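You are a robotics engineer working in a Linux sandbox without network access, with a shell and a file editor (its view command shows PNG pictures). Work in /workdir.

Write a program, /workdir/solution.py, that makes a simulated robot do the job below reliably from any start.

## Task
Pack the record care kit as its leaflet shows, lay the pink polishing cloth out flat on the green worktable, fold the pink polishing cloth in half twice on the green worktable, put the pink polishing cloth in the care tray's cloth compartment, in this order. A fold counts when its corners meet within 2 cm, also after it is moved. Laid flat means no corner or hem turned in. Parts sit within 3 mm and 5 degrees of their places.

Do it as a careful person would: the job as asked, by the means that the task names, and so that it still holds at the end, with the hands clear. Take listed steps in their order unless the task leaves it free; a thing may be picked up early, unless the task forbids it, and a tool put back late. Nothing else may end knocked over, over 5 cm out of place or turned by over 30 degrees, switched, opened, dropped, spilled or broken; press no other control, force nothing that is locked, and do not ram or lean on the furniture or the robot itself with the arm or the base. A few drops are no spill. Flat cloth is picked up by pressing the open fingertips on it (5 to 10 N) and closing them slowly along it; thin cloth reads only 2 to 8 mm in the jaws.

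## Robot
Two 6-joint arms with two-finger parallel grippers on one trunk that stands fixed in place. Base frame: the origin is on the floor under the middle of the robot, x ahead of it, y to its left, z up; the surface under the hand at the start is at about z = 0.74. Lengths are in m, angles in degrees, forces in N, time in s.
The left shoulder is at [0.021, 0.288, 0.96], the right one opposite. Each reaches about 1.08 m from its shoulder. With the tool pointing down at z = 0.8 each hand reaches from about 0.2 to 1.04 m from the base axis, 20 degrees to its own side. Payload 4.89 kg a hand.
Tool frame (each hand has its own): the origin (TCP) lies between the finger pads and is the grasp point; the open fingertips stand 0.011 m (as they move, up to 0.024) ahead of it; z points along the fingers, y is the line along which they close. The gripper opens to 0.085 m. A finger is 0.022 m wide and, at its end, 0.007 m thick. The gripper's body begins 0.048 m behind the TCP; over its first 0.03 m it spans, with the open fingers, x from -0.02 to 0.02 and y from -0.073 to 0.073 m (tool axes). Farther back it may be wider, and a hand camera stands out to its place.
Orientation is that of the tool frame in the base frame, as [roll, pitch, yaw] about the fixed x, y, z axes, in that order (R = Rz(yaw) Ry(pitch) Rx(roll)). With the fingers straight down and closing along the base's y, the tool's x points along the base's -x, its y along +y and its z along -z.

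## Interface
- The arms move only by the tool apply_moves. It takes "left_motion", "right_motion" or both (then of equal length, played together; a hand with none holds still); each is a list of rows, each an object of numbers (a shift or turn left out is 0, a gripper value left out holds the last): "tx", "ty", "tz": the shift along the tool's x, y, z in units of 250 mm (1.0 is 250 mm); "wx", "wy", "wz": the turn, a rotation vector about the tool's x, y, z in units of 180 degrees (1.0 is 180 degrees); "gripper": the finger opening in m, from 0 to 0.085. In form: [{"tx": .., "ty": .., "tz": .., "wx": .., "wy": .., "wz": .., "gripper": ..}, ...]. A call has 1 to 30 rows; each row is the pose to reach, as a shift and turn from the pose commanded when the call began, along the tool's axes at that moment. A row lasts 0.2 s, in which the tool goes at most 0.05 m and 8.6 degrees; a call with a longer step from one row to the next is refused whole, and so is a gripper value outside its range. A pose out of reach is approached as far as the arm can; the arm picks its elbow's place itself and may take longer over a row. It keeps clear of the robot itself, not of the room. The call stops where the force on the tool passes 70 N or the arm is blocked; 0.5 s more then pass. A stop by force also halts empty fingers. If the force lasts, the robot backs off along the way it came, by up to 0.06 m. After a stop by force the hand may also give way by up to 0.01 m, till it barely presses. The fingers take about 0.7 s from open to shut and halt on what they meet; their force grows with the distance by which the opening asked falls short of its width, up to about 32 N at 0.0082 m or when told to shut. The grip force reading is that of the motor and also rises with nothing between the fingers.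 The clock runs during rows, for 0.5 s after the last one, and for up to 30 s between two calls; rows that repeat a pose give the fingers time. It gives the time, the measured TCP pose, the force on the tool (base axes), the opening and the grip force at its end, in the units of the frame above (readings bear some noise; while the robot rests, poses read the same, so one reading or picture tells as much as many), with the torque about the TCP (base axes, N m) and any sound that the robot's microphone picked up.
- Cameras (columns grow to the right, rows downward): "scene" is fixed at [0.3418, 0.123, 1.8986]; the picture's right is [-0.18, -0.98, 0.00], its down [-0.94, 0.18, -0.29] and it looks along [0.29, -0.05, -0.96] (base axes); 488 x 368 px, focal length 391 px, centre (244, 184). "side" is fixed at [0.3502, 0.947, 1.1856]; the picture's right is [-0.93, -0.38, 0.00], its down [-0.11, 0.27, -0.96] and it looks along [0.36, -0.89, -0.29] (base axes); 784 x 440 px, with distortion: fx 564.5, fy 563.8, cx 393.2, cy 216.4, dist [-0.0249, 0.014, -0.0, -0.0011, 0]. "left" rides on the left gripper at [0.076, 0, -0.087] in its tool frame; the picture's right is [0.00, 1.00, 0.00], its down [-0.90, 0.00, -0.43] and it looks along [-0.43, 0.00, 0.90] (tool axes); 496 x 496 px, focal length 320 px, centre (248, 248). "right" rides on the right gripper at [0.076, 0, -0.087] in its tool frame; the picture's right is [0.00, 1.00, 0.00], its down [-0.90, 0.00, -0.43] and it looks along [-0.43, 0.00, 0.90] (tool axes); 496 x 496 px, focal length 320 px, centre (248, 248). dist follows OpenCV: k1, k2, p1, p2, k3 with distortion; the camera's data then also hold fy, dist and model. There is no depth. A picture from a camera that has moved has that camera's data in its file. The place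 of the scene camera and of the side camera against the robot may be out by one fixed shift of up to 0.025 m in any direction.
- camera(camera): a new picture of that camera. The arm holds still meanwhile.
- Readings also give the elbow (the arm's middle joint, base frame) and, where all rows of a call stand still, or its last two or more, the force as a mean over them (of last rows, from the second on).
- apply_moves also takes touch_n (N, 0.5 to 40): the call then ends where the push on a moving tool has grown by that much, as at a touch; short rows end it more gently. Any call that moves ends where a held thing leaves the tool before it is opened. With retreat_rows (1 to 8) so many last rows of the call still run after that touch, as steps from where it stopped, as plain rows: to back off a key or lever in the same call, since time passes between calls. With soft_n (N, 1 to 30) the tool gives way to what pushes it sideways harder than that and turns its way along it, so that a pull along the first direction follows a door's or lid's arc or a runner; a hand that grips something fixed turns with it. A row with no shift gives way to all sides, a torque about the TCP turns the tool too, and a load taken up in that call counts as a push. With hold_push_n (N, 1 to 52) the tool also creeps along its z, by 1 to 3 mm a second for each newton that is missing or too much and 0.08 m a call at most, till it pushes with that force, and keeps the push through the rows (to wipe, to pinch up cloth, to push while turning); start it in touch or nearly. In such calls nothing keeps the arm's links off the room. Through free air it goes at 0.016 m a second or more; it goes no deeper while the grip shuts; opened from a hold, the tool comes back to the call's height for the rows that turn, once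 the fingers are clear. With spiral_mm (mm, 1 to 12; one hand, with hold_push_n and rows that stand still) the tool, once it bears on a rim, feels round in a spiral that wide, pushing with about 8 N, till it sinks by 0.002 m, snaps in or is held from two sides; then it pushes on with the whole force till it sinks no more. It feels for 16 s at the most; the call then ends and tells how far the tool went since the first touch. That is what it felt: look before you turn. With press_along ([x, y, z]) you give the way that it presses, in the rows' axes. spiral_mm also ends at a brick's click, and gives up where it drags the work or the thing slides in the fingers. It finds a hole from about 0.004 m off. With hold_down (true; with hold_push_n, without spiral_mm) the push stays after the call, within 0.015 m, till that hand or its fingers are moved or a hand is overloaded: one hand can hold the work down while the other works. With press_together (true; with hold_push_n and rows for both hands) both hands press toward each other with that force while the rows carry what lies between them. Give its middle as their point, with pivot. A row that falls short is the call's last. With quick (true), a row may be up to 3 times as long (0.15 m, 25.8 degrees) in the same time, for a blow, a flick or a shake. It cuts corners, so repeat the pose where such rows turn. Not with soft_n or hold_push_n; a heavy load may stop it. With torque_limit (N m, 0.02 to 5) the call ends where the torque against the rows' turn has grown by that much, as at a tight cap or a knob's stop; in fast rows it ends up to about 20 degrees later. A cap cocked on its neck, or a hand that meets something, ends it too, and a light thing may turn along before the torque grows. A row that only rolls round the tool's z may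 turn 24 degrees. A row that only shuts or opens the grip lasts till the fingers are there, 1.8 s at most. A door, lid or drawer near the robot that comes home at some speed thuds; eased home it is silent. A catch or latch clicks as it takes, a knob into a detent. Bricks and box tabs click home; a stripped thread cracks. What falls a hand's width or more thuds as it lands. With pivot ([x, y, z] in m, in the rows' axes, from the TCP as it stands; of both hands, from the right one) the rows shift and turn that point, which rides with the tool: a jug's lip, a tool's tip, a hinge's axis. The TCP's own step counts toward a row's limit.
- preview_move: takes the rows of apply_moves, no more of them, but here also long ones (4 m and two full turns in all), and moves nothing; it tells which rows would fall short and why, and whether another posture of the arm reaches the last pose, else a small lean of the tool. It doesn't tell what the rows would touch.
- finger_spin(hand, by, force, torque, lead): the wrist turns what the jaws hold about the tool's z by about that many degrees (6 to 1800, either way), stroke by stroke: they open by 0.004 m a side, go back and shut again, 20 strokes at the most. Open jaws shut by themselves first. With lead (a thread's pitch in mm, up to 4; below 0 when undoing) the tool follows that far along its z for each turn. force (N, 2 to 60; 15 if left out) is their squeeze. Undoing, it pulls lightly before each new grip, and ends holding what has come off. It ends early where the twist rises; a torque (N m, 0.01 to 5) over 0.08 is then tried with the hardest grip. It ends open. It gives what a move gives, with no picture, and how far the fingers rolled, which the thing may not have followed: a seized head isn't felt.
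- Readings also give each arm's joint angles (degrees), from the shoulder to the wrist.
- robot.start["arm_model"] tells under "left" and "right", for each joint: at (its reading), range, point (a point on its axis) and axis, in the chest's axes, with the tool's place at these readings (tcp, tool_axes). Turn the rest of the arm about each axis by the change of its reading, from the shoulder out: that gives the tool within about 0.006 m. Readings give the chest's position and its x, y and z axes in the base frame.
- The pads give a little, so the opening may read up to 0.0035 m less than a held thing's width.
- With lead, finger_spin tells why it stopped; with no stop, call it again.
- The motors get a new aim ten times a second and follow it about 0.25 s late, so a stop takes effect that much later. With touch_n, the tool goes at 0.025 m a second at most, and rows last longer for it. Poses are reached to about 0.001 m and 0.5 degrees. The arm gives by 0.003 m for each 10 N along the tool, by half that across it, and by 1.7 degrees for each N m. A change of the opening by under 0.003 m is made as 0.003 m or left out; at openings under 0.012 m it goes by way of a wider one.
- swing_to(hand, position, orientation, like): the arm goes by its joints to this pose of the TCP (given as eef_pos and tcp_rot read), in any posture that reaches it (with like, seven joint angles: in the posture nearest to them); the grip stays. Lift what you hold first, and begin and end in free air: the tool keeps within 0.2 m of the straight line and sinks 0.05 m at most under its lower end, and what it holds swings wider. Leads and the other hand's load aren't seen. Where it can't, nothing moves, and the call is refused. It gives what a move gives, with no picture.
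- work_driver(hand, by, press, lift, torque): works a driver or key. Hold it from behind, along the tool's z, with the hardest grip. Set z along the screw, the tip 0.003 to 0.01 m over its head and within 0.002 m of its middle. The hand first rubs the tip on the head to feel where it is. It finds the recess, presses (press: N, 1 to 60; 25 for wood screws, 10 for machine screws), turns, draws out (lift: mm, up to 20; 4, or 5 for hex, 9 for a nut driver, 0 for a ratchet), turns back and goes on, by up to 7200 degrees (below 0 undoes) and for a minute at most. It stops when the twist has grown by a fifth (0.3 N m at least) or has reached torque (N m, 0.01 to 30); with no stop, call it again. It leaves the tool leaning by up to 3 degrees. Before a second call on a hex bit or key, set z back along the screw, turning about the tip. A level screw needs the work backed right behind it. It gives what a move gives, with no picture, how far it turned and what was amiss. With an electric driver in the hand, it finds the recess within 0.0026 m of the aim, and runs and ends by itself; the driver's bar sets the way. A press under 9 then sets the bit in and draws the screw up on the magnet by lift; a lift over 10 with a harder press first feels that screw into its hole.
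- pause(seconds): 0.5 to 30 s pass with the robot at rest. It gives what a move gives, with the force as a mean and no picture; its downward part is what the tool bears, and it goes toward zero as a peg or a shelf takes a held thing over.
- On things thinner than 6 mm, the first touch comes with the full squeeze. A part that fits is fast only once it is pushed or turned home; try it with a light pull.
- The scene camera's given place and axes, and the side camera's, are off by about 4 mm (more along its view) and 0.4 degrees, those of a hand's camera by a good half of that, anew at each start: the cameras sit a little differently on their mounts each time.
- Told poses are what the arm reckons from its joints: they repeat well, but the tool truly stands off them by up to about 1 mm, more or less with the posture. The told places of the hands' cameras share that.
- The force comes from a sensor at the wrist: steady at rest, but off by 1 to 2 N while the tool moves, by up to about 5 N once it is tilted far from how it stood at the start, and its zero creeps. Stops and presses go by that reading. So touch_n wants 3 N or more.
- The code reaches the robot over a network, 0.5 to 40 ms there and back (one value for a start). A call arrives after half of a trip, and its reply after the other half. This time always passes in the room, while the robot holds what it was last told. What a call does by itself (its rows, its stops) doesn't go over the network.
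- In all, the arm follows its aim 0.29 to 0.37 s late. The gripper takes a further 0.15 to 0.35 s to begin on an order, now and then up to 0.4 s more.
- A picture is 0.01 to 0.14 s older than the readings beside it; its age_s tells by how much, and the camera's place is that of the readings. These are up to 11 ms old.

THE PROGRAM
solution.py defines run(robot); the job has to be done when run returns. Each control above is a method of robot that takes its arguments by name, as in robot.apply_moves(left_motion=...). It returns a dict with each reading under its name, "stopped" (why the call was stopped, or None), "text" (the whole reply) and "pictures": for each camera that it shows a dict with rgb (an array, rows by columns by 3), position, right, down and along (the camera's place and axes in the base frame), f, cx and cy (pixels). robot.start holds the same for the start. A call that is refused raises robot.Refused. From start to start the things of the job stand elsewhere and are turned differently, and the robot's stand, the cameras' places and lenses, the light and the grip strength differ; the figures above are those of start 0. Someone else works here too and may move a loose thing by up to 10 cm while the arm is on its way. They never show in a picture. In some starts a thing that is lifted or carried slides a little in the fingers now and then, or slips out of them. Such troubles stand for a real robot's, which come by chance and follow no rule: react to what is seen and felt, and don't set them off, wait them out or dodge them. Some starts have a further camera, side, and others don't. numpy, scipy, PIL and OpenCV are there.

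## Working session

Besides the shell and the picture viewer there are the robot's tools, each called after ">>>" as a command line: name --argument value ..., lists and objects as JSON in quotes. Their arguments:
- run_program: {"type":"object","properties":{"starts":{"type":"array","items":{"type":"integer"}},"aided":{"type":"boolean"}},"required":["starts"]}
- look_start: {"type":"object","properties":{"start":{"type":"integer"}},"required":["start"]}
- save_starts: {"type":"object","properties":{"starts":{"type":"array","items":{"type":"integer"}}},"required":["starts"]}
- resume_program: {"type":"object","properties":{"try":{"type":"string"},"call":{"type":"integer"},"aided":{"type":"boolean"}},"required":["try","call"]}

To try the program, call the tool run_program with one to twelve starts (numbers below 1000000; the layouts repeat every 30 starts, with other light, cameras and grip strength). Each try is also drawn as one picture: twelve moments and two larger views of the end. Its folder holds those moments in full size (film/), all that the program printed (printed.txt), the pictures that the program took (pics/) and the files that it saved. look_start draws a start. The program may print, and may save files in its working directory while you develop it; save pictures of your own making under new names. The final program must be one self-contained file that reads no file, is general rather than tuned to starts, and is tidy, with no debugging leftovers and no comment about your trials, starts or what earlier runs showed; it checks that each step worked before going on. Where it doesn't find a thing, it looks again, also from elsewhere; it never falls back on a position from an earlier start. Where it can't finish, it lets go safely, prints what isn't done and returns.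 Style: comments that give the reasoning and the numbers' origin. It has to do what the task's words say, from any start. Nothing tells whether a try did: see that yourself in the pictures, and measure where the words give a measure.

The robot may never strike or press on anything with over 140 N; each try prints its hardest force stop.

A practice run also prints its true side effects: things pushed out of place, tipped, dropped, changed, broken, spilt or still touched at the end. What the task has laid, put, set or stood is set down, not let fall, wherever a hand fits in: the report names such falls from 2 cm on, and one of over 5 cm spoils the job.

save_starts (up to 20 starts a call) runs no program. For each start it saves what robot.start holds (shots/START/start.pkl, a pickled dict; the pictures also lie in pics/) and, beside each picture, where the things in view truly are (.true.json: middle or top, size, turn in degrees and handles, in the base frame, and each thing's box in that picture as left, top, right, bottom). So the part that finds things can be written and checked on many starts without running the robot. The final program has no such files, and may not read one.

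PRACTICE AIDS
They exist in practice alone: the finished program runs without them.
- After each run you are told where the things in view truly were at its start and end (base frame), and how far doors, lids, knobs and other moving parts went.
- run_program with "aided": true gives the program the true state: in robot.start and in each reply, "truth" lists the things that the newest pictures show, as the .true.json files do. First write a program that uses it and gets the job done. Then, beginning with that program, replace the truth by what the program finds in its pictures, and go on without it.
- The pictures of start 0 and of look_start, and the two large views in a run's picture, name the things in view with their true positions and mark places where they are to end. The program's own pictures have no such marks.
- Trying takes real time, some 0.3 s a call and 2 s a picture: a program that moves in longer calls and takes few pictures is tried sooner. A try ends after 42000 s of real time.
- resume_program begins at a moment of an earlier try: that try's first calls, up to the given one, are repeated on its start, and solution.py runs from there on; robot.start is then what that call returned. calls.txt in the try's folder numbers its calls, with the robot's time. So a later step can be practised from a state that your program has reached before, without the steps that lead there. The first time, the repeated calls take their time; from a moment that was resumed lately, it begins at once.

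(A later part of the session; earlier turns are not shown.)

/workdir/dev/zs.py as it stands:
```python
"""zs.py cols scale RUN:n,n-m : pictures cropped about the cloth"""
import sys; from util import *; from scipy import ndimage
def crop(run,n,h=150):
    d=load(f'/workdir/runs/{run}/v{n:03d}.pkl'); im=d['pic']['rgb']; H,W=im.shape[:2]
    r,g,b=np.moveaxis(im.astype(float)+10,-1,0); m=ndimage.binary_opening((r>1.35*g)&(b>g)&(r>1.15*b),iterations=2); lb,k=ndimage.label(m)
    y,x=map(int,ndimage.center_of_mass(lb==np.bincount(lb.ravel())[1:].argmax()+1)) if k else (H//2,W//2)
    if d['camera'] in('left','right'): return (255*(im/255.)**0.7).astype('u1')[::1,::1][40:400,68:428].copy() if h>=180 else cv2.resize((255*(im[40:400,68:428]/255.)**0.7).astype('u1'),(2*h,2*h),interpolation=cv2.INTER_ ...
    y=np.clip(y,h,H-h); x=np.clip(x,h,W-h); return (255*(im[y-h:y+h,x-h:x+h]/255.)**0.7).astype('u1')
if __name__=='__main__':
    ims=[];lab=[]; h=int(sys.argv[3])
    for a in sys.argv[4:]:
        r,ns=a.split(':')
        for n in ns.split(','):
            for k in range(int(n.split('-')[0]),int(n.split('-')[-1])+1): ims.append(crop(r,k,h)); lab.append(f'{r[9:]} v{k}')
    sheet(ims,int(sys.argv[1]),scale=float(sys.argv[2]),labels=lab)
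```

```bash
cd /workdir; for s in 9 11 14; do echo "=== $s"; sed -n '/^> fold_once/,$p' runs/040_start$s/log.txt | cut -c1-170 | grep -v "^ *$" | head -90; done
```

```text
=== 9
> fold_once 
 [161] apply 6 {'quick': True} real 8/1687 t 272.0  ('l', [0.6336, 0.3312, 0.9209], [180.0, 0.0, -90.5], [0.0, -0.1, 0.2], 0.0632) ('r', [0.6306, -0.0636, 0.9215], [179.8
 [162] apply 3 {'quick': True} real 4/1691 t 273.4  ('l', [0.6331, 0.2497, 0.8615], [180.0, 0.0, -90.6], [0.4, 0.5, 0.4], 0.0464) ('r', [0.6303, 0.0162, 0.8616], [179.8, 
 [163] apply 4  real 7/1698 t 275.8  ('l', [0.6327, 0.25, 0.7916], [180.0, 0.0, -90.5], [-0.2, 0.0, 0.0], 0.0464) ('r', [0.6314, 0.0162, 0.7918], [-179.9, 0.1, -90.2], [0
 [164] apply 4  real 8/1705 t 277.3  ('l', [0.6321, 0.2492, 0.7643], [180.0, 0.0, -90.5], [0.0, -0.3, 0.5], 0.0464) ('r', [0.6313, 0.0161, 0.7642], [-179.9, 0.1, -90.3], 
 [165] apply 8 {'hold_push_n': 7.0} real 82/1787 t 285.2  ('l', [0.6336, 0.2489, 0.7659], [-179.7, 0.1, -90.0], [-1.3, 0.2, 6.4], 0.0028) ('r', [0.6316, 0.0166, 0.7649], 
 [166] apply 2  real 13/1800 t 286.3  ('l', [0.6326, 0.2492, 0.7724], [-179.8, 0.1, -90.0], [-0.3, 0.0, -0.3], 0.0028) ('r', [0.6311, 0.0163, 0.7718], [179.8, 0.0, -90.2]
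  PINCH l 633,249 g46 lean0 -> 2.8; r 631,16 g46 lean0 -> 2.8;
< take  -> True
 [167] apply 24  real 56/1857 t 291.9  ('l', [0.6641, 0.2862, 0.8969], [-179.9, 0.0, -164.5], [-0.5, 0.1, -0.2], 0.0028) ('r', [0.4393, 0.227, 0.8961], [-180.0, 0.0, -164
 [168] pic v036 left fold_once:
 [169] pic v037 side fold_once:
CLOTH hanging 431,220,21 676,289,21 677,286,22 430,218,22 open 0.11 top 147 d 255 3 256 2 x 255 256
  GRIP l:2/113 r:3/112 233 [ 0.2588 -0.9659]
 [170] apply 12  real 40/1900 t 295.2  ('l', [0.7071, 0.1198, 0.7652], [150.0, 0.1, -164.9], [-1.4, 0.4, 0.2], 0.0028) ('r', [0.4837, 0.0599, 0.766], [150.0, 0.1, -165.0]
< drape (left,right),[ 0.259 -0.966],0.115,0.045 -> True
 [171] pic v038 scene fold_once:
CLOTH letgo 440,174,3 688,243,3 689,242,1 440,174,1 open 0.5 top 18 d 257 2 258 2 x 258 257
 [172] apply 1  real 16/1916 t 296.5  ('l', [0.7073, 0.1202, 0.7661], [150.0, 0.1, -164.9], [-0.6, 0.3, 2.4], 0.0224) ('r', [0.484, 0.0599, 0.7666], [150.0, 0.1, -165.0],
 [173] apply 3  real 10/1926 t 297.8  ('l', [0.7141, 0.0956, 0.8088], [150.0, 0.2, -164.9], [-0.7, 0.0, -0.1], 0.0216) ('r', [0.4899, 0.0355, 0.8091], [150.0, 0.1, -165.0
< fold_once  -> True
 [174] apply 2  real 3/1929 t 298.9  ('l', [0.7137, 0.0957, 0.8899], [150.1, 0.2, -164.9], [-1.2, -0.1, 0.1], 0.0216) ('r', [0.4897, 0.0361, 0.8904], [150.1, 0.1, -165.0]
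 [175] apply 10 {'quick': True} real 6/1935 t 301.6  ('l', [0.4198, 0.6195, 1.0211], [-180.0, 0.1, 179.8], [0.0, -0.1, -0.2], 0.0216) stops so far: 1, the hardest at 80 N
 [176] apply 4 {'quick': True} real 4/1939 t 303.2  ('r', [0.623, 0.1604, 0.9685], [-179.8, -12.0, 179.9], [0.1, -0.3, -0.3], 0.0852) stops so far: 1, the hardest at 80 N
 [177] pic v039 right 
CLOTH see 440,174,3 688,243,4 689,243,2 440,174,1 open 0.52 top 9 d 257 2 258 2 x 258 257
  OUT sides [126. 258. 126. 252.] span 259 134 area 0.503 True 474,55:0.74- 438,177:0.72*0 716,122:0.71- 690,246:0.68*2
FOLDED True
> fold_twice 
 [178] apply 7 {'quick': True} real 7/1946 t 305.4  ('l', [0.5653, 0.2881, 0.9227], [-179.9, 15.8, 104.3], [0.8, 0.2, -0.3], 0.0216) ('r', [0.5903, 0.0272, 0.9215], [-179
 [179] apply 3 {'quick': True} real 4/1951 t 306.7  ('l', [0.5651, 0.208, 0.8634], [-179.9, 15.8, 104.3], [0.0, -0.4, -0.2], 0.0456) ('r', [0.5901, 0.1079, 0.8611], [179.
 [180] apply 4  real 5/1955 t 308.2  ('r', [0.5902, 0.1072, 0.7913], [179.9, 0.1, -75.9], [0.3, -0.5, 0.1], 0.0464) stops so far: 1, the hardest at 80 N
 [181] apply 4  real 9/1964 t 309.7  ('r', [0.5905, 0.1072, 0.7644], [179.9, 0.1, -75.9], [0.1, -0.2, 0.2], 0.0464) stops so far: 1, the hardest at 80 N
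 [182] apply 5 {'hold_push_n': 6.0, 'hold_down': True} real 23/1987 t 311.4  ('r', [0.5931, 0.0994, 0.7628], [-179.8, -0.1, -75.9], [-0.2, 1.3, 5.8], 0.0468) stops so far
 [183] apply 4  real 21/2009 t 312.9  ('l', [0.5647, 0.208, 0.7935], [-179.9, 15.8, 104.3], [0.5, 0.3, -0.1], 0.0456) stops so far: 1, the hardest at 80 N
 [184] apply 4  real 25/2034 t 314.4  ('l', [0.5653, 0.2074, 0.7668], [179.9, 16.3, 104.2], [0.4, -0.1, 0.0], 0.0456) stops so far: 1, the hardest at 80 N
 [185] apply 8 {'hold_push_n': 7.0} real 77/2111 t 318.7  ('l', [0.5653, 0.2064, 0.7665], [179.6, 16.2, 104.2], [-1.3, -0.1, 7.3], 0.0048) ('r', [0.5933, 0.0985, 0.7655],
 [186] apply 2  real 18/2130 t 319.8  ('l', [0.5653, 0.2064, 0.7736], [179.7, 16.2, 104.2], [0.5, -0.3, -0.4], 0.0048) ('r', [0.5932, 0.0984, 0.7717], [180.0, -0.2, -75.8
  PINCH l 567,200 g46 lean16 -> 4.8; r 593,98 g47 lean0 -> 4.4;
 [187] apply 2  real 14/2144 t 320.9  ('l', [0.5655, 0.2062, 0.8036], [179.7, 16.2, 104.2], [0.2, -0.3, -0.8], 0.0048) ('r', [0.5929, 0.0986, 0.8016], [180.0, -0.2, -75.8
 [188] pic v040 left fold_twice:
 [189] apply 15  real 39/2183 t 324.6  ('l', [0.6043, 0.2169, 0.8968], [179.6, 16.2, 104.2], [0.4, -0.4, 0.0], 0.0048) ('r', [0.6314, 0.109, 0.8985], [180.0, -0.2, -75.8]
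 [190] pic v041 left fold_twice:
 [191] pic v042 side fold_twice:
CLOTH hanging 595,208,23 617,218,25 612,214,17 595,204,19 open 0.07 top 150 d 24 10 20 6 x 19 27
  GRIP l:1/110 r:0/154 105 [-0.9691 -0.2465]
 [192] apply 12  real 42/2228 t 327.8  ('l', [0.4376, 0.175, 0.767], [149.4, 15.5, 99.9], [1.8, 0.6, 1.5], 0.0052) ('r', [0.4647, 0.0668, 0.7665], [-149.7, -0.1, -75.7], 
< drape (left,right),[-0.969 -0.246],0.115,0.045 -> True
 [193] pic v043 scene fold_twice:
CLOTH letgo 550,201,2 561,204,8 563,205,5 562,200,1 open 0.26 top 20 d 13 4 6 12 x 14 8
 [194] apply 1  real 33/2262 t 330.2  ('l', [0.4368, 0.1744, 0.7665], [149.4, 15.2, 100.0], [1.1, 0.8, 1.6], 0.0232) ('r', [0.4645, 0.0667, 0.7667], [-149.7, -0.1, -75.7]
 [195] apply 3  real 10/2272 t 331.5  ('l', [0.4104, 0.1813, 0.8073], [149.4, 15.2, 100.0], [1.2, 1.5, -1.0], 0.0216) ('r', [0.4397, 0.0604, 0.809], [-149.7, -0.1, -75.7]
< fold_twice  -> True
 [196] apply 2  real 3/2275 t 332.6  ('l', [0.4102, 0.1815, 0.8902], [149.4, 15.2, 100.0], [1.0, 1.3, -1.6], 0.0216) ('r', [0.4402, 0.0605, 0.8897], [-149.7, -0.1, -75.7]
 [197] apply 8 {'quick': True} real 8/2283 t 334.9  ('l', [0.4196, 0.6199, 1.019], [-179.8, 0.1, -179.9], [0.2, -0.2, -0.2], 0.0216) stops so far: 1, the hardest at 80 N
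 [198] apply 8 {'quick': True} real 5/2288 t 337.2  ('r', [0.5695, 0.1352, 0.9386], [-179.9, -12.3, 180.0], [0.1, -1.0, 0.1], 0.0848) stops so far: 1, the hardest at 80 N
 [199] pic v044 right 
CLOTH see 551,201,2 560,204,9 564,204,5 563,200,1 open 0.27 top 16 d 12 6 6 12 x 14 9
  OUT sides [129. 132. 134. 130.] span 133 133 area 0.261 True 593,83:0.79- 434,178:0.66- 563,207:0.66*2 467,49:0.59-
FOLDED True
> stow 
 [200] apply 5 {'quick': True} real 4/2293 t 338.9  ('r', [0.5551, 0.1948, 0.8572], [179.8, 0.2, -121.2], [-0.2, -0.8, -0.3], 0.064) stops so far: 1, the hardest at 80 N
 [201] apply 4  real 3/2296 t 340.4  ('r', [0.5556, 0.195, 0.7877], [-180.0, -0.4, -121.3], [0.2, -0.4, 0.1], 0.064) stops so far: 1, the hardest at 80 N
 [202] apply 4  real 4/2300 t 341.9  ('r', [0.5546, 0.1945, 0.7602], [-179.7, 0.1, -121.3], [0.0, -0.5, -0.1], 0.064) stops so far: 1, the hardest at 80 N
 [203] apply 8 {'hold_push_n': 7.0} real 59/2360 t 350.8  ('r', [0.5558, 0.1943, 0.7635], [180.0, 0.3, -121.3], [0.4, -0.4, 7.5], 0.0044) stops so far: 1, the hardest at 
 [204] apply 2  real 9/2368 t 351.9  ('r', [0.5547, 0.1937, 0.7696], [180.0, 0.2, -121.3], [0.0, -0.6, -0.4], 0.0044) stops so far: 1, the hardest at 80 N
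  PINCH r 555,194 g64 lean0 -> 4.4;
< take  -> True
 [205] apply 27  real 61/2430 t 358.0  ('r', [0.4915, -0.2112, 0.9687], [-179.8, -0.4, -134.8], [0.1, -0.5, 0.0], 0.004) stops so far: 1, the hardest at 80 N
 [206] pic v045 side stow:
CLOTH hanging 490,-212,212 494,-208,212 496,-209,206 493,-212,205 open 0.15 top 232 d 6 6 4 8 x 9 8
  GRIP r:3/1 836 [0.7067 0.7075]
 [207] apply 12  real 32/2463 t 361.1  ('r', [0.6265, -0.0771, 0.7866], [-179.7, 0.1, -135.2], [0.0, -1.2, -0.5], 0.004) stops so far: 1, the hardest at 80 N
< drape (right),[0.707 0.707],0.165,0.025 -> True
 [208] pic v046 scene stow:
CLOTH before 626,-78,30 629,-74,30 632,-75,24 628,-78,23 open 0.24 top 51 d 5 7 5 7 x 9 8
 [209] apply 7 {'hold_push_n': 4.0} real 18/2482 t 363.7  ('r', [0.6268, -0.0771, 0.7773], [-179.7, 0.1, -135.2], [0.0, -0.8, -0.1], 0.0444) stops so far: 1, the hardest 
 [210] pic v047 scene stow:
CLOTH letgo 629,-76,20 633,-72,25 638,-74,19 636,-79,18 open 0.27 top 39 d 8 8 5 8 x 9 10
 [211] apply 1  real 2/2485 t 364.6  ('r', [0.6267, -0.0771, 0.7772], [-179.7, 0.1, -135.2], [0.0, -0.8, -0.1], 0.0444) stops so far: 1, the hardest at 80 N
 [212] apply 2  real 5/2490 t 365.7  ('r', [0.6264, -0.0773, 0.8271], [-179.7, 0.1, -135.2], [0.1, -0.7, -0.7], 0.0448) stops so far: 1, the hardest at 80 N
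< stow  -> True
 [213] apply 2  real 2/2492 t 366.8  ('r', [0.6264, -0.0777, 0.8903], [-179.7, 0.1, -135.2], [-0.2, -0.3, -0.9], 0.0448) stops so far: 1, the hardest at 80 N
 [214] apply 4 {'quick': True} real 3/2495 t 368.3  ('r', [0.6257, -0.1276, 0.9391], [179.9, -12.2, -179.9], [0.0, -0.3, -0.9], 0.0848) stops so far: 1, the hardest at 80
 [215] pic v048 right 
CLOTH see 629,-76,20 633,-72,25 638,-74,19 636,-79,18 open 0.27 top 39 d 8 8 5 8 x 9 10
  OUT sides [133. 132. 135. 116.] span 141 136 area 0.266 True 506,-70:0.78- 638,-69:0.58*2 649,-179:0.30- 629,-202:0.14- 518,-206:0.13-
DONE
 [216] pic v049 scene 
CLOTH end 629,-76,20 633,-72,25 638,-74,19 636,-79,18 open 0.27 top 39 d 8 8 5 8 x 9 10
=== 11
> fold_once 
 [119] apply 12 {'quick': True} real 9/980 t 192.8  ('l', [0.5703, 0.3983, 0.9205], [179.6, 0.1, -96.6], [-0.4, 0.5, -0.1], 0.0636) ('r', [0.5432, 0.0063, 0.9212], [-179.
 [120] apply 3 {'quick': True} real 4/984 t 194.0  ('l', [0.5702, 0.3174, 0.8605], [179.7, 0.1, -96.6], [-0.8, 0.3, 0.5], 0.0464) ('r', [0.5434, 0.086, 0.8606], [-180.0, 
 [121] apply 4  real 4/989 t 195.5  ('l', [0.5698, 0.3176, 0.791], [179.8, -0.1, -96.6], [-0.2, 0.1, 0.4], 0.0464) ('r', [0.5435, 0.086, 0.7916], [-180.0, 0.1, -96.7], [0
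 [122] apply 4  real 8/996 t 196.9  ('l', [0.5707, 0.318, 0.7644], [-179.8, 0.1, -96.6], [-0.4, -0.3, 1.3], 0.0464) ('r', [0.5431, 0.0857, 0.7645], [-179.9, 0.1, -96.7], 
 [123] apply 8 {'hold_push_n': 7.0} real 105/1101 t 204.8  ('l', [0.5705, 0.3176, 0.7655], [-179.7, 0.1, -96.6], [-1.1, 0.7, 5.6], 0.0027) ('r', [0.5435, 0.0866, 0.7658],
 [124] apply 2  real 16/1117 t 205.8  ('l', [0.5704, 0.3174, 0.7737], [-179.8, 0.1, -96.6], [0.6, 0.2, 0.5], 0.0027) ('r', [0.543, 0.0863, 0.772], [180.0, 0.0, -96.6], [0
  PINCH l 571,318 g46 lean0 -> 2.7; r 543,86 g46 lean0 -> 2.7;
< take  -> True
 [125] apply 21  real 69/1186 t 210.7  ('l', [0.664, 0.2864, 0.8983], [-179.9, 0.0, -165.1], [-0.5, -0.1, 0.7], 0.0027) ('r', [0.4389, 0.226, 0.8975], [179.7, -0.1, -164.
 [126] pic v030 left fold_once:
 [127] pic v031 side fold_once:
CLOTH hanging 427,230,20 671,297,22 674,292,21 426,222,21 open 0.1 top 149 d 253 6 258 8 x 255 256
  GRIP l:1/113 r:3/114 233 [ 0.2588 -0.9659]
 [128] apply 12  real 46/1236 t 213.9  ('l', [0.7082, 0.12, 0.7665], [150.2, 0.1, -165.4], [0.4, -0.9, 2.8], 0.0027) ('r', [0.4831, 0.0593, 0.7668], [149.9, 0.1, -164.8],
< drape (left,right),[ 0.259 -0.966],0.115,0.045 -> True
 [129] pic v032 scene fold_once:
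CLOTH letgo 440,176,8 686,243,3 687,243,1 437,176,3 open 0.51 top 18 d 255 2 259 6 x 256 258
 [130] apply 1  real 19/1257 t 215.2  ('l', [0.708, 0.1199, 0.7673], [150.2, 0.0, -165.4], [0.2, -0.5, 5.3], 0.0216) ('r', [0.4834, 0.0594, 0.7674], [149.9, 0.1, -164.8],
 [131] apply 2  real 11/1268 t 216.2  ('l', [0.7142, 0.0961, 0.8098], [150.3, 0.1, -165.4], [0.4, -1.0, 2.6], 0.0216) ('r', [0.4898, 0.0354, 0.8095], [149.9, 0.1, -164.9]
< fold_once  -> True
 [132] apply 2  real 4/1272 t 217.3  ('l', [0.7141, 0.096, 0.8894], [150.3, 0.0, -165.4], [1.0, -1.3, 3.1], 0.0216) ('r', [0.4901, 0.0356, 0.8905], [150.0, 0.0, -165.0], 
 [133] apply 10 {'quick': True} real 10/1281 t 219.9  ('l', [0.4181, 0.6178, 1.0213], [179.7, 0.0, -180.0], [0.1, -0.7, 0.4], 0.0216)
 [134] apply 4 {'quick': True} real 6/1288 t 221.5  ('r', [0.6236, 0.1598, 0.9676], [-179.8, -12.2, 179.8], [-0.2, -0.7, -0.4], 0.0853)
 [135] pic v033 right 
CLOTH see 440,177,8 686,243,3 687,243,1 437,176,3 open 0.52 top 8 d 255 2 259 6 x 256 258
  OUT sides [128. 259. 129. 254.] span 259 131 area 0.504 True 687,246:0.81*2 473,55:0.79- 720,122:0.78- 437,178:0.74*3
FOLDED True
> fold_twice 
 [136] apply 7 {'quick': True} real 7/1296 t 223.6  ('l', [0.564, 0.2847, 0.9246], [179.9, 16.0, 105.9], [-1.0, 0.8, -0.6], 0.0216) ('r', [0.5911, 0.0262, 0.9218], [-180.
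 [137] apply 3 {'quick': True} real 4/1300 t 224.9  ('l', [0.5637, 0.2045, 0.8642], [179.9, 15.9, 105.4], [0.1, 0.4, -1.0], 0.0456) ('r', [0.5915, 0.1061, 0.8607], [179.9
 [138] apply 4  real 5/1305 t 226.3  ('r', [0.5909, 0.1059, 0.7918], [180.0, 0.0, -74.4], [0.5, -0.3, -0.4], 0.0464)
 [139] apply 4  real 12/1317 t 227.8  ('r', [0.5912, 0.1061, 0.7641], [180.0, 0.0, -74.4], [0.2, -0.4, 0.4], 0.0464)
 [140] apply 5 {'hold_push_n': 6.0, 'hold_down': True} real 27/1344 t 229.4  ('r', [0.5944, 0.0978, 0.7635], [-180.0, 0.2, -74.4], [-1.3, 1.5, 6.6], 0.0468)
 [141] apply 4  real 25/1368 t 230.9  ('l', [0.5632, 0.2045, 0.7935], [179.9, 15.9, 105.4], [-0.3, 0.6, -0.6], 0.0456)
 [142] apply 4  real 24/1392 t 232.4  ('l', [0.5637, 0.2048, 0.7674], [180.0, 15.9, 105.9], [0.1, 0.1, -1.0], 0.0456)
 [143] apply 8 {'hold_push_n': 7.0} real 117/1509 t 240.2  ('l', [0.564, 0.2036, 0.7659], [-180.0, 16.1, 105.8], [-2.0, -0.5, 6.8], 0.0023) ('r', [0.5943, 0.0973, 0.7661]
 [144] apply 2  real 18/1527 t 241.3  ('l', [0.5637, 0.2035, 0.7728], [-179.9, 16.0, 105.9], [0.1, -0.1, -0.7], 0.0023) ('r', [0.5941, 0.0966, 0.7731], [179.9, -0.1, -74.
  PINCH l 566,197 g46 lean16 -> 2.3; r 594,97 g47 lean0 -> 3.6;
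 [145] apply 2  real 16/1543 t 242.3  ('l', [0.5641, 0.2039, 0.8027], [-180.0, 16.0, 105.8], [-0.3, 0.1, -1.6], 0.0023) ('r', [0.594, 0.0968, 0.8026], [179.9, -0.1, -74.6
 [146] pic v034 left fold_twice:
 [147] apply 15  real 51/1595 t 246.0  ('l', [0.6029, 0.2169, 0.8972], [-180.0, 16.0, 105.8], [-0.1, 0.1, -0.9], 0.0023) ('r', [0.6318, 0.1106, 0.8979], [-179.9, -0.1, -7
 [148] pic v035 left fold_twice:
 [149] pic v036 side fold_twice:
CLOTH hanging 579,208,28 624,217,23 603,183,1 577,168,1 open 0.12 top 150 d 46 46 30 48 x 44 71
  GRIP l:0/110 r:0/154 104 [-0.9633 -0.2685]
 [150] apply 12  real 54/1652 t 249.2  ('l', [0.4375, 0.1715, 0.7662], [149.1, 15.5, 101.3], [1.0, -0.7, -1.5], 0.0023) ('r', [0.4662, 0.0643, 0.768], [-149.5, -0.1, -74.
< drape (left,right),[-0.963 -0.269],0.115,0.045 -> True
 [151] pic v037 scene fold_twice:
CLOTH letgo 550,197,1 560,198,2 592,173,10 565,154,1 open 0.27 top 31 d 10 41 34 46 x 49 44
 [152] apply 1  real 20/1674 t 250.5  ('l', [0.4376, 0.1714, 0.7666], [149.1, 15.5, 101.3], [1.3, -0.3, 1.9], 0.0231) ('r', [0.4665, 0.0647, 0.7672], [-149.9, -0.2, -74.5
 [153] apply 3  real 8/1682 t 251.8  ('l', [0.4102, 0.1773, 0.8067], [149.2, 15.5, 101.3], [0.6, -0.2, -1.8], 0.0225) ('r', [0.4427, 0.0576, 0.8095], [-150.0, -0.2, -74.5
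< fold_twice  -> True
 [154] apply 2  real 3/1684 t 253.0  ('l', [0.4099, 0.1769, 0.8899], [149.2, 15.5, 101.3], [0.6, -0.5, -1.8], 0.0225) ('r', [0.4425, 0.0574, 0.8901], [-150.0, -0.2, -74.5
 [155] apply 8 {'quick': True} real 5/1690 t 255.2  ('l', [0.4195, 0.6201, 1.02], [-179.9, 0.0, -179.9], [-0.2, -0.1, 0.7], 0.0225)
 [156] apply 8 {'quick': True} real 5/1695 t 257.5  ('r', [0.5698, 0.1338, 0.9389], [-179.9, -11.9, 179.9], [0.2, -0.5, -0.1], 0.0853)
 [157] pic v038 right 
CLOTH see 550,197,1 561,198,3 593,173,10 565,154,1 open 0.28 top 31 d 11 41 35 46 x 50 44
  OUT sides [134. 130. 127. 131.] span 158 142 area 0.278 True 434,173:0.73- 559,198:0.61*1 595,174:0.57*2 466,50:0.57- 598,69:0.31-
FOLDED False
> stow 
 [158] apply 5 {'quick': True} real 4/1700 t 259.2  ('r', [0.5524, 0.1875, 0.8573], [179.8, 0.1, -122.7], [-0.1, 0.2, -0.1], 0.0645)
 [159] apply 4  real 5/1705 t 260.7  ('r', [0.5533, 0.1867, 0.7877], [179.8, 0.1, -122.8], [0.5, -0.1, 0.4], 0.064)
 [160] apply 4  real 11/1716 t 262.1  ('r', [0.553, 0.1868, 0.7611], [179.9, 0.1, -122.4], [-0.4, -0.9, 1.7], 0.0645)
 [161] apply 8 {'hold_push_n': 7.0} real 48/1765 t 266.4  ('r', [0.5542, 0.1872, 0.7657], [-179.9, -0.1, -122.4], [0.4, -0.6, 6.9], 0.0032)
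 [162] apply 2  real 16/1781 t 267.4  ('r', [0.5525, 0.1871, 0.7721], [179.9, -0.2, -122.4], [0.5, -0.6, -0.7], 0.0032)
  PINCH r 553,187 g64 lean0 -> 3.2;
< take  -> True
 [163] apply 26  real 66/1847 t 273.3  ('r', [0.4906, -0.2129, 0.966], [179.8, 0.3, -135.1], [0.0, -0.3, 0.1], 0.0032)
 [164] pic v039 side stow:
CLOTH hanging 490,-213,209 492,-211,212 496,-207,188 478,-223,189 open 0.17 top 225 d 4 25 24 25 x 23 29
  GRIP r:0/6 838 [0.7072 0.7071]
 [165] apply 12  real 48/1897 t 276.4  ('r', [0.6252, -0.0789, 0.7861], [-179.8, -0.1, -135.1], [0.0, -0.8, -0.5], 0.0032)
< drape (right),[0.707 0.707],0.165,0.025 -> True
 [166] pic v040 scene stow:
CLOTH before 625,-79,29 626,-77,32 639,-78,16 604,-86,16 open 0.25 top 47 d 4 21 36 26 x 19 29
 [167] apply 7 {'hold_push_n': 4.0} real 45/1943 t 279.3  ('r', [0.6257, -0.0789, 0.7776], [-179.5, 0.0, -135.1], [-0.8, -1.0, 4.8], 0.0456)
 [168] pic v041 scene stow:
CLOTH letgo 626,-76,23 630,-72,23 651,-86,15 608,-94,16 open 0.29 top 43 d 6 26 44 26 x 28 32
 [169] apply 1  real 11/1955 t 280.2  ('r', [0.6257, -0.0788, 0.7776], [-179.5, 0.0, -135.1], [-0.6, -0.7, 4.9], 0.0456)
 [170] apply 3  real 12/1967 t 281.4  ('r', [0.6256, -0.0792, 0.8254], [180.0, 0.1, -135.1], [0.0, -0.9, -1.2], 0.0451)
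< stow  -> True
 [171] apply 2  real 4/1970 t 282.5  ('r', [0.625, -0.0791, 0.8888], [180.0, 0.1, -135.1], [0.4, -0.8, -0.5], 0.0451)
 [172] apply 4 {'quick': True} real 5/1976 t 284.0  ('r', [0.6248, -0.1282, 0.9382], [179.9, -12.1, 179.8], [0.4, -0.1, -0.6], 0.0853)
 [173] pic v042 right 
CLOTH see 626,-76,23 629,-71,22 651,-85,16 608,-95,16 open 0.29 top 43 d 6 27 44 27 x 27 32
  OUT sides [150. 131. 137. 107.] span 150 135 area 0.282 True 649,-88:0.38*2 638,-185:0.24- 502,-59:0.23- 500,-189:0.21- 628,-70:0.06*1
DONE
 [174] pic v043 scene 
CLOTH end 626,-76,23 629,-71,22 651,-85,16 608,-95,16 open 0.29 top 43 d 6 27 44 27 x 27 32
=== 14
> fold_once 
 [121] apply 12 {'quick': True} real 10/907 t 185.7  ('l', [0.5872, 0.4197, 0.9218], [179.8, -0.1, -89.6], [0.2, -0.5, 0.0], 0.0639) ('r', [0.5886, 0.024, 0.9215], [179.8
 [122] apply 3 {'quick': True} real 4/911 t 187.1  ('l', [0.5864, 0.3405, 0.8612], [179.8, -0.1, -89.6], [-0.1, 0.3, -0.1], 0.0459) ('r', [0.588, 0.1035, 0.8604], [179.8,
 [123] apply 4  real 4/915 t 188.4  ('l', [0.5867, 0.3402, 0.791], [-179.7, 0.0, -89.6], [0.5, -0.4, 0.0], 0.0459) ('r', [0.5893, 0.1039, 0.7912], [-179.7, 0.1, -89.5], [
 [124] apply 4  real 8/923 t 189.8  ('l', [0.5872, 0.3402, 0.7651], [-179.9, 0.0, -89.1], [-0.1, 0.4, 0.6], 0.0459) ('r', [0.5888, 0.1035, 0.7647], [179.9, 0.0, -89.5], [
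 [125] apply 8 {'hold_push_n': 7.0} real 111/1034 t 197.7  ('l', [0.5875, 0.3399, 0.7655], [179.9, 0.0, -89.1], [-1.7, 0.3, 10.1], 0.0028) ('r', [0.5894, 0.1036, 0.7654],
 [126] apply 2  real 14/1048 t 198.7  ('l', [0.5872, 0.34, 0.7731], [179.8, -0.1, -89.1], [-0.2, -0.8, -1.5], 0.0028) ('r', [0.5894, 0.1036, 0.7717], [-179.9, 0.1, -89.5]
  PINCH l 587,340 g46 lean0 -> 2.8; r 589,104 g46 lean0 -> 2.8;
< take  -> True
 [127] apply 23  real 73/1121 t 203.9  ('l', [0.6653, 0.3361, 0.8981], [179.9, 0.0, -164.5], [0.4, -0.4, -0.4], 0.0028) ('r', [0.4378, 0.2757, 0.8974], [179.7, 0.1, -164.
 [128] pic v030 left fold_once:
 [129] pic v031 side fold_once:
CLOTH hanging 678,339,20 675,335,22 433,280,24 435,282,23 open 0.09 top 149 d 5 248 3 250 x 252 246
  GRIP l:1/113 r:2/110 236 [ 0.2588 -0.9659]
 [130] apply 12  real 45/1171 t 206.9  ('l', [0.709, 0.1702, 0.7656], [149.9, 0.1, -165.0], [1.8, -1.2, -1.0], 0.0028) ('r', [0.4818, 0.1087, 0.7664], [150.1, -0.1, -165.
< drape (left,right),[ 0.259 -0.966],0.115,0.045 -> True
 [131] pic v032 scene fold_once:
CLOTH letgo 690,295,2 689,291,1 446,225,2 445,226,3 open 0.5 top 18 d 4 252 2 255 x 254 253
 [132] apply 1  real 16/1188 t 208.2  ('l', [0.7092, 0.17, 0.7669], [149.9, 0.1, -165.0], [1.3, -0.8, 1.9], 0.022) ('r', [0.4818, 0.1088, 0.7671], [150.1, 0.0, -165.1], [
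 [133] apply 2  real 9/1197 t 209.2  ('l', [0.7156, 0.1454, 0.8101], [149.9, 0.2, -165.1], [1.7, -1.1, -1.5], 0.022) ('r', [0.4877, 0.0852, 0.8096], [150.1, -0.1, -165.1]
< fold_once  -> True
 [134] apply 2  real 4/1201 t 210.3  ('l', [0.7147, 0.1456, 0.8902], [150.0, 0.2, -165.0], [1.4, -0.9, -2.1], 0.022) ('r', [0.4874, 0.0852, 0.8902], [150.1, 0.0, -165.1],
 [135] apply 9 {'quick': True} real 7/1208 t 212.7  ('l', [0.4188, 0.6196, 1.0191], [-180.0, 0.1, 180.0], [0.6, -1.1, -0.7], 0.022) stops so far: 1, the hardest at 83 N
 [136] apply 9 {'quick': True} real 8/1216 t 215.1  ('r', [0.5574, 0.1678, 0.9683], [179.9, -11.9, 65.1], [0.0, 0.6, 0.3], 0.0853) stops so far: 1, the hardest at 83 N
 [137] pic v033 right 
CLOTH see 690,295,2 689,291,1 446,225,2 445,226,3 open 0.51 top 13 d 4 252 2 255 x 254 253
  OUT sides [130. 255. 128. 258.] span 262 139 area 0.506 True 691,295:0.77*0 446,226:0.68*2 722,168:0.61- 472,101:0.58-
FOLDED False
> fold_twice 
 [138] apply 13 {'quick': True} real 10/1227 t 218.4  ('l', [0.5698, 0.334, 0.9231], [-180.0, 16.1, 103.1], [0.2, 0.6, -0.1], 0.022) ('r', [0.5929, 0.0739, 0.9216], [-179
 [139] apply 3 {'quick': True} real 4/1231 t 219.6  ('l', [0.5698, 0.2544, 0.8638], [180.0, 16.1, 103.2], [-0.1, 0.1, 0.3], 0.0459) ('r', [0.5927, 0.1549, 0.8613], [179.8
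 [140] apply 4  real 4/1236 t 221.0  ('r', [0.5928, 0.1543, 0.7915], [179.8, -0.1, -77.0], [0.5, -0.3, 0.3], 0.0459) stops so far: 1, the hardest at 83 N
 [141] apply 4  real 10/1246 t 222.4  ('r', [0.5929, 0.1545, 0.7643], [-179.8, 0.4, -77.0], [0.8, -0.1, 0.6], 0.0459) stops so far: 1, the hardest at 83 N
 [142] apply 5 {'hold_push_n': 6.0, 'hold_down': True} real 17/1263 t 224.0  ('r', [0.5947, 0.147, 0.7634], [-179.8, 0.5, -77.0], [-0.5, 2.0, 6.0], 0.0465) stops so far: 
 [143] apply 4  real 14/1277 t 225.4  ('l', [0.5693, 0.2544, 0.7935], [180.0, 16.1, 103.2], [-0.7, -0.3, 1.0], 0.0459) stops so far: 1, the hardest at 83 N
 [144] apply 4  real 15/1292 t 226.8  ('l', [0.5694, 0.2545, 0.7666], [180.0, 16.1, 103.2], [-0.2, -0.1, 0.9], 0.0459) stops so far: 1, the hardest at 83 N
 [145] apply 8 {'hold_push_n': 7.0} real 108/1400 t 234.6  ('l', [0.5707, 0.254, 0.7665], [179.9, 15.8, 102.6], [1.4, 0.1, 7.1], 0.0028) ('r', [0.595, 0.1463, 0.7657], [-
 [146] apply 2  real 13/1414 t 235.6  ('l', [0.5702, 0.2537, 0.7737], [-179.9, 15.8, 102.7], [-0.1, -0.2, -0.8], 0.0025) ('r', [0.5947, 0.1452, 0.7723], [180.0, 0.1, -77.
  PINCH l 572,247 g46 lean16 -> 2.5; r 595,146 g46 lean0 -> 2.5;
 [147] apply 2  real 15/1428 t 236.6  ('l', [0.5702, 0.254, 0.8041], [-179.9, 15.8, 102.7], [0.4, 0.3, -0.3], 0.0025) ('r', [0.5949, 0.1453, 0.8024], [180.0, 0.1, -77.0],
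 [148] pic v034 left fold_twice:
 [149] apply 15  real 46/1476 t 240.3  ('l', [0.6054, 0.2661, 0.8976], [-179.9, 15.8, 102.7], [-0.8, -0.4, -0.1], 0.0025) ('r', [0.6305, 0.1578, 0.8981], [180.0, 0.1, -77
 [150] pic v035 left fold_twice:
 [151] pic v036 side fold_twice:
CLOTH hanging 605,258,22 663,137,1 599,197,5 589,253,29 open 0.15 top 152 d 136 88 62 18 x 64 140
  GRIP l:3/107 r:2/139 105 [-0.9744 -0.2247]
 [152] apply 12  real 55/1533 t 243.4  ('l', [0.4382, 0.227, 0.7661], [149.0, 14.9, 98.7], [0.1, 0.9, 2.1], 0.0028) ('r', [0.463, 0.1198, 0.7666], [-150.1, 0.2, -76.9], [
< drape (left,right),[-0.974 -0.225],0.115,0.045 -> True
 [153] pic v037 scene fold_twice:
CLOTH letgo 560,254,1 624,125,2 570,189,1 557,241,3 open 0.31 top 44 d 144 84 54 13 x 66 134
 [154] apply 1  real 16/1550 t 244.8  ('l', [0.438, 0.2269, 0.7659], [148.9, 14.9, 98.6], [-0.2, -0.8, 2.5], 0.0223) ('r', [0.4628, 0.1202, 0.7667], [-150.0, 0.2, -76.9],
 [155] apply 2  real 9/1560 t 245.8  ('l', [0.4115, 0.2342, 0.8059], [149.0, 15.0, 98.7], [-1.1, 0.2, 0.3], 0.0217) ('r', [0.4386, 0.1145, 0.8093], [-150.1, 0.2, -76.9], 
< fold_twice  -> True
 [156] apply 2  real 3/1563 t 246.7  ('l', [0.4115, 0.2342, 0.8114], [149.0, 14.9, 98.7], [-1.4, -0.3, -0.5], 0.0217) ('r', [0.4384, 0.1142, 0.8496], [-150.1, 0.3, -76.9]
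 [157] apply 7 {'quick': True} real 3/1566 t 247.5  ('l', [0.4114, 0.2341, 0.8113], [149.0, 14.9, 98.7], [-0.8, -0.4, -0.6], 0.0217) stops so far: 1, the hardest at 83 N
 [158] apply 8 {'quick': True} real 6/1572 t 249.7  ('r', [0.5684, 0.1862, 0.9394], [180.0, -11.7, 179.6], [-0.2, -0.2, 0.2], 0.0849) stops so far: 1, the hardest at 83 N
 [159] pic v038 right 
CLOTH see 560,257,1 628,125,1 570,189,1 558,241,2 open 0.32 top 44 d 148 86 53 16 x 69 135
  OUT sides [148. 128. 117. 159.] span 174 195 area 0.323 True 560,255:0.74*0 436,225:0.71- 625,124:0.55*1 594,76:0.41- 594,194:0.16-
FOLDED False
> stow 
 [160] apply 2  real 2/1575 t 250.5  ('l', [0.4114, 0.2341, 0.8113], [149.0, 14.9, 98.7], [-1.6, 0.0, 0.7], 0.0217) stops so far: 1, the hardest at 83 N
 [161] apply 7 {'quick': True} real 2/1577 t 251.3  ('l', [0.4114, 0.2341, 0.8113], [149.0, 14.9, 98.7], [-1.8, -0.5, 0.8], 0.0217) stops so far: 1, the hardest at 83 N
 [162] apply 5 {'quick': True} real 5/1582 t 252.9  ('r', [0.5531, 0.2422, 0.8579], [180.0, 0.1, -120.5], [0.9, -0.3, 0.5], 0.0639) stops so far: 1, the hardest at 83 N
 [163] apply 4  real 4/1586 t 254.3  ('r', [0.5526, 0.2421, 0.7878], [179.9, 0.1, -120.6], [0.4, -0.1, 1.4], 0.0639) stops so far: 1, the hardest at 83 N
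 [164] apply 4  real 5/1591 t 255.7  ('r', [0.5531, 0.2421, 0.7602], [-179.7, -0.2, -120.6], [0.0, -0.4, 0.2], 0.0639) stops so far: 1, the hardest at 83 N
 [165] apply 8 {'hold_push_n': 7.0} real 30/1621 t 259.7  ('r', [0.5533, 0.2423, 0.7638], [180.0, 0.0, -120.7], [-1.6, -1.5, 8.0], 0.0028) stops so far: 1, the hardest at
 [166] apply 2  real 10/1631 t 260.7  ('r', [0.5532, 0.2425, 0.7701], [180.0, 0.1, -120.7], [0.6, -0.7, 0.4], 0.0028) stops so far: 1, the hardest at 83 N
  PINCH r 553,242 g64 lean0 -> 2.8;
< take  -> True
 [167] apply 27  real 69/1701 t 266.8  ('r', [0.4909, -0.164, 0.9695], [-179.6, -0.3, -135.1], [0.6, -0.1, 0.6], 0.0028) stops so far: 1, the hardest at 83 N
 [168] pic v039 side stow:
CLOTH hanging 499,-156,206 555,-150,21 530,-35,16 514,-114,36 open 0.23 top 220 d 193 118 83 176 x 227 57
  GRIP r:0/11 429 [0.7066 0.7076]
 [169] apply 12  real 39/1741 t 269.9  ('r', [0.6247, -0.0293, 0.7871], [-179.9, 0.2, -135.0], [0.3, -0.8, 0.5], 0.0028) stops so far: 1, the hardest at 83 N
< drape (right),[0.707 0.708],0.165,0.025 -> True
 [170] pic v040 scene stow:
CLOTH before 633,-21,23 591,-95,16 521,-16,16 531,-75,24 open 0.27 top 77 d 85 106 60 115 x 112 64
 [171] apply 7 {'hold_push_n': 4.0} real 28/1771 t 272.8  ('r', [0.625, -0.0297, 0.7768], [-179.9, 0.2, -135.0], [0.8, -0.4, 0.7], 0.045) stops so far: 1, the hardest at 
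 [172] pic v041 scene stow:
CLOTH letgo 629,-22,16 591,-94,16 521,-16,16 531,-75,24 open 0.28 top 76 d 81 105 60 112 x 108 63
 [173] apply 1  real 4/1775 t 273.6  ('r', [0.625, -0.0297, 0.7768], [-179.9, 0.2, -135.0], [0.5, -0.6, 0.7], 0.045) stops so far: 1, the hardest at 83 N
 [174] apply 2  real 3/1778 t 274.6  ('r', [0.6246, -0.0296, 0.8261], [-179.9, 0.2, -135.0], [0.7, 0.2, -0.2], 0.045) stops so far: 1, the hardest at 83 N
< stow  -> True
 [175] apply 2  real 3/1781 t 275.4  ('l', [0.4115, 0.2342, 0.8113], [149.0, 14.9, 98.7], [-1.9, -0.5, 0.4], 0.0217) ('r', [0.6249, -0.0299, 0.858], [-179.9, 0.2, -135.0]
 [176] apply 7 {'quick': True} real 3/1784 t 276.2  ('l', [0.4114, 0.2342, 0.8113], [149.0, 14.9, 98.7], [-2.0, -0.2, 0.5], 0.0217) stops so far: 1, the hardest at 83 N
 [177] apply 4 {'quick': True} real 4/1788 t 277.6  ('r', [0.624, -0.0791, 0.9403], [-179.7, -11.9, 179.7], [0.2, -0.7, 0.7], 0.0849) stops so far: 1, the hardest at 83 N
 [178] pic v042 right 
 [179] apply 2  real 3/1792 t 278.4  ('l', [0.4115, 0.234, 0.8113], [149.0, 14.9, 98.7], [-1.5, -0.7, 0.5], 0.0217) stops so far: 1, the hardest at 83 N
 [180] apply 7 {'quick': True} real 3/1794 t 279.2  ('l', [0.4115, 0.234, 0.8113], [149.0, 14.9, 98.7], [-1.5, -0.9, 0.7], 0.0217) stops so far: 1, the hardest at 83 N
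```

```bash
cd /workdir/dev; python zs.py 3 1 180 040_start9:40 040_start11:34 040_start14:34 040_start9:41 040_start11:35 040_start14:35; grep -E "PINCH|^CLOTH|^> " ../runs/039_start8/log.txt | cut -c1-150; sed -n '/\[156\]/,/\[158\]/p' ../runs/040_start14/log.txt | cut -c1-600
```

```text
CLOTH see 472,353,1 720,333,1 704,82,5 451,96,1 open 0.98 top 10 d 249 252 253 258 x 357 359
> fold_once 
  PINCH l 588,333 g36 lean0 -> 0.0; r 571,100 g36 lean0 -> 0.0;
  PINCH l 588,333 g48 lean0 -> 2.9; r 571,100 g48 lean0 -> 10.8;
CLOTH hanging 668,353,22 673,344,21 430,268,21 426,272,36 open 0.12 top 149 d 10 255 16 256 x 253 258
CLOTH before 685,293,4 688,293,1 441,226,1 440,213,4 open 0.5 top 21 d 4 256 13 258 x 253 261
CLOTH letgo 685,293,4 688,293,1 441,226,1 440,213,4 open 0.5 top 21 d 4 256 13 258 x 253 261
CLOTH after 685,293,4 688,293,2 441,226,1 439,214,4 open 0.52 top 14 d 4 256 13 258 x 253 261
CLOTH see 685,293,4 688,293,2 441,226,1 439,214,4 open 0.52 top 14 d 4 256 13 258 x 253 261
> fold_twice 
  PINCH l 567,245 g36 lean14 -> 2.3; r 593,147 g36 lean0 -> 5.2;
CLOTH hanging 641,273,24 635,267,16 597,267,15 597,262,16 open 0.09 top 148 d 12 38 5 46 x 45 38
CLOTH before 555,263,9 567,254,7 559,260,4 554,255,2 open 0.26 top 24 d 15 10 7 11 x 7 14
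CLOTH letgo 555,263,9 567,254,7 559,260,5 554,255,2 open 0.26 top 24 d 15 10 8 11 x 6 14
CLOTH after 555,263,10 568,254,7 560,260,5 554,255,2 open 0.27 top 22 d 16 10 8 11 x 8 15
CLOTH see 555,263,10 568,254,7 560,260,5 554,255,2 open 0.27 top 22 d 16 10 8 11 x 8 15
> stow 
  PINCH r 550,247 g66 lean0 -> 4.0;
CLOTH hanging 507,-150,223 502,-158,210 505,-153,212 498,-159,210 open 0.17 top 234 d 16 6 9 18 x 12 4
CLOTH before 641,-14,44 636,-22,30 639,-17,33 632,-24,30 open 0.22 top 55 d 17 7 10 19 x 12 4
CLOTH letgo 641,-14,44 636,-22,30 639,-17,33 632,-24,30 open 0.22 top 55 d 17 7 10 19 x 12 4
CLOTH after 645,-17,37 651,-26,25 646,-21,21 641,-22,18 open 0.26 top 40 d 16 8 6 20 x 17 13
CLOTH see 645,-17,37 651,-26,25 646,-21,21 641,-22,18 open 0.26 top 40 d 16 8 6 20 x 17 13
CLOTH end 645,-17,37 651,-26,25 646,-21,21 641,-22,18 open 0.26 top 40 d 16 8 6 20 x 17 13
 [156] apply 2  real 3/1563 t 246.7  ('l', [0.4115, 0.2342, 0.8114], [149.0, 14.9, 98.7], [-1.4, -0.3, -0.5], 0.0217) ('r', [0.4384, 0.1142, 0.8496], [-150.1, 0.3, -76.9], [1.8, 0.8, 0.4], 0.022) stops so far: 1, the hardest at 83 N
 [157] apply 7 {'quick': True} real 3/1566 t 247.5  ('l', [0.4114, 0.2341, 0.8113], [149.0, 14.9, 98.7], [-0.8, -0.4, -0.6], 0.0217) stops so far: 1, the hardest at 83 N
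 [158] apply 8 {'quick': True} real 6/1572 t 249.7  ('r', [0.5684, 0.1862, 0.9394], [180.0, -11.7, 179.6], [-0.2, -0.2, 0.2], 0.0849) stops so far: 1, the hardest at 83 N
```

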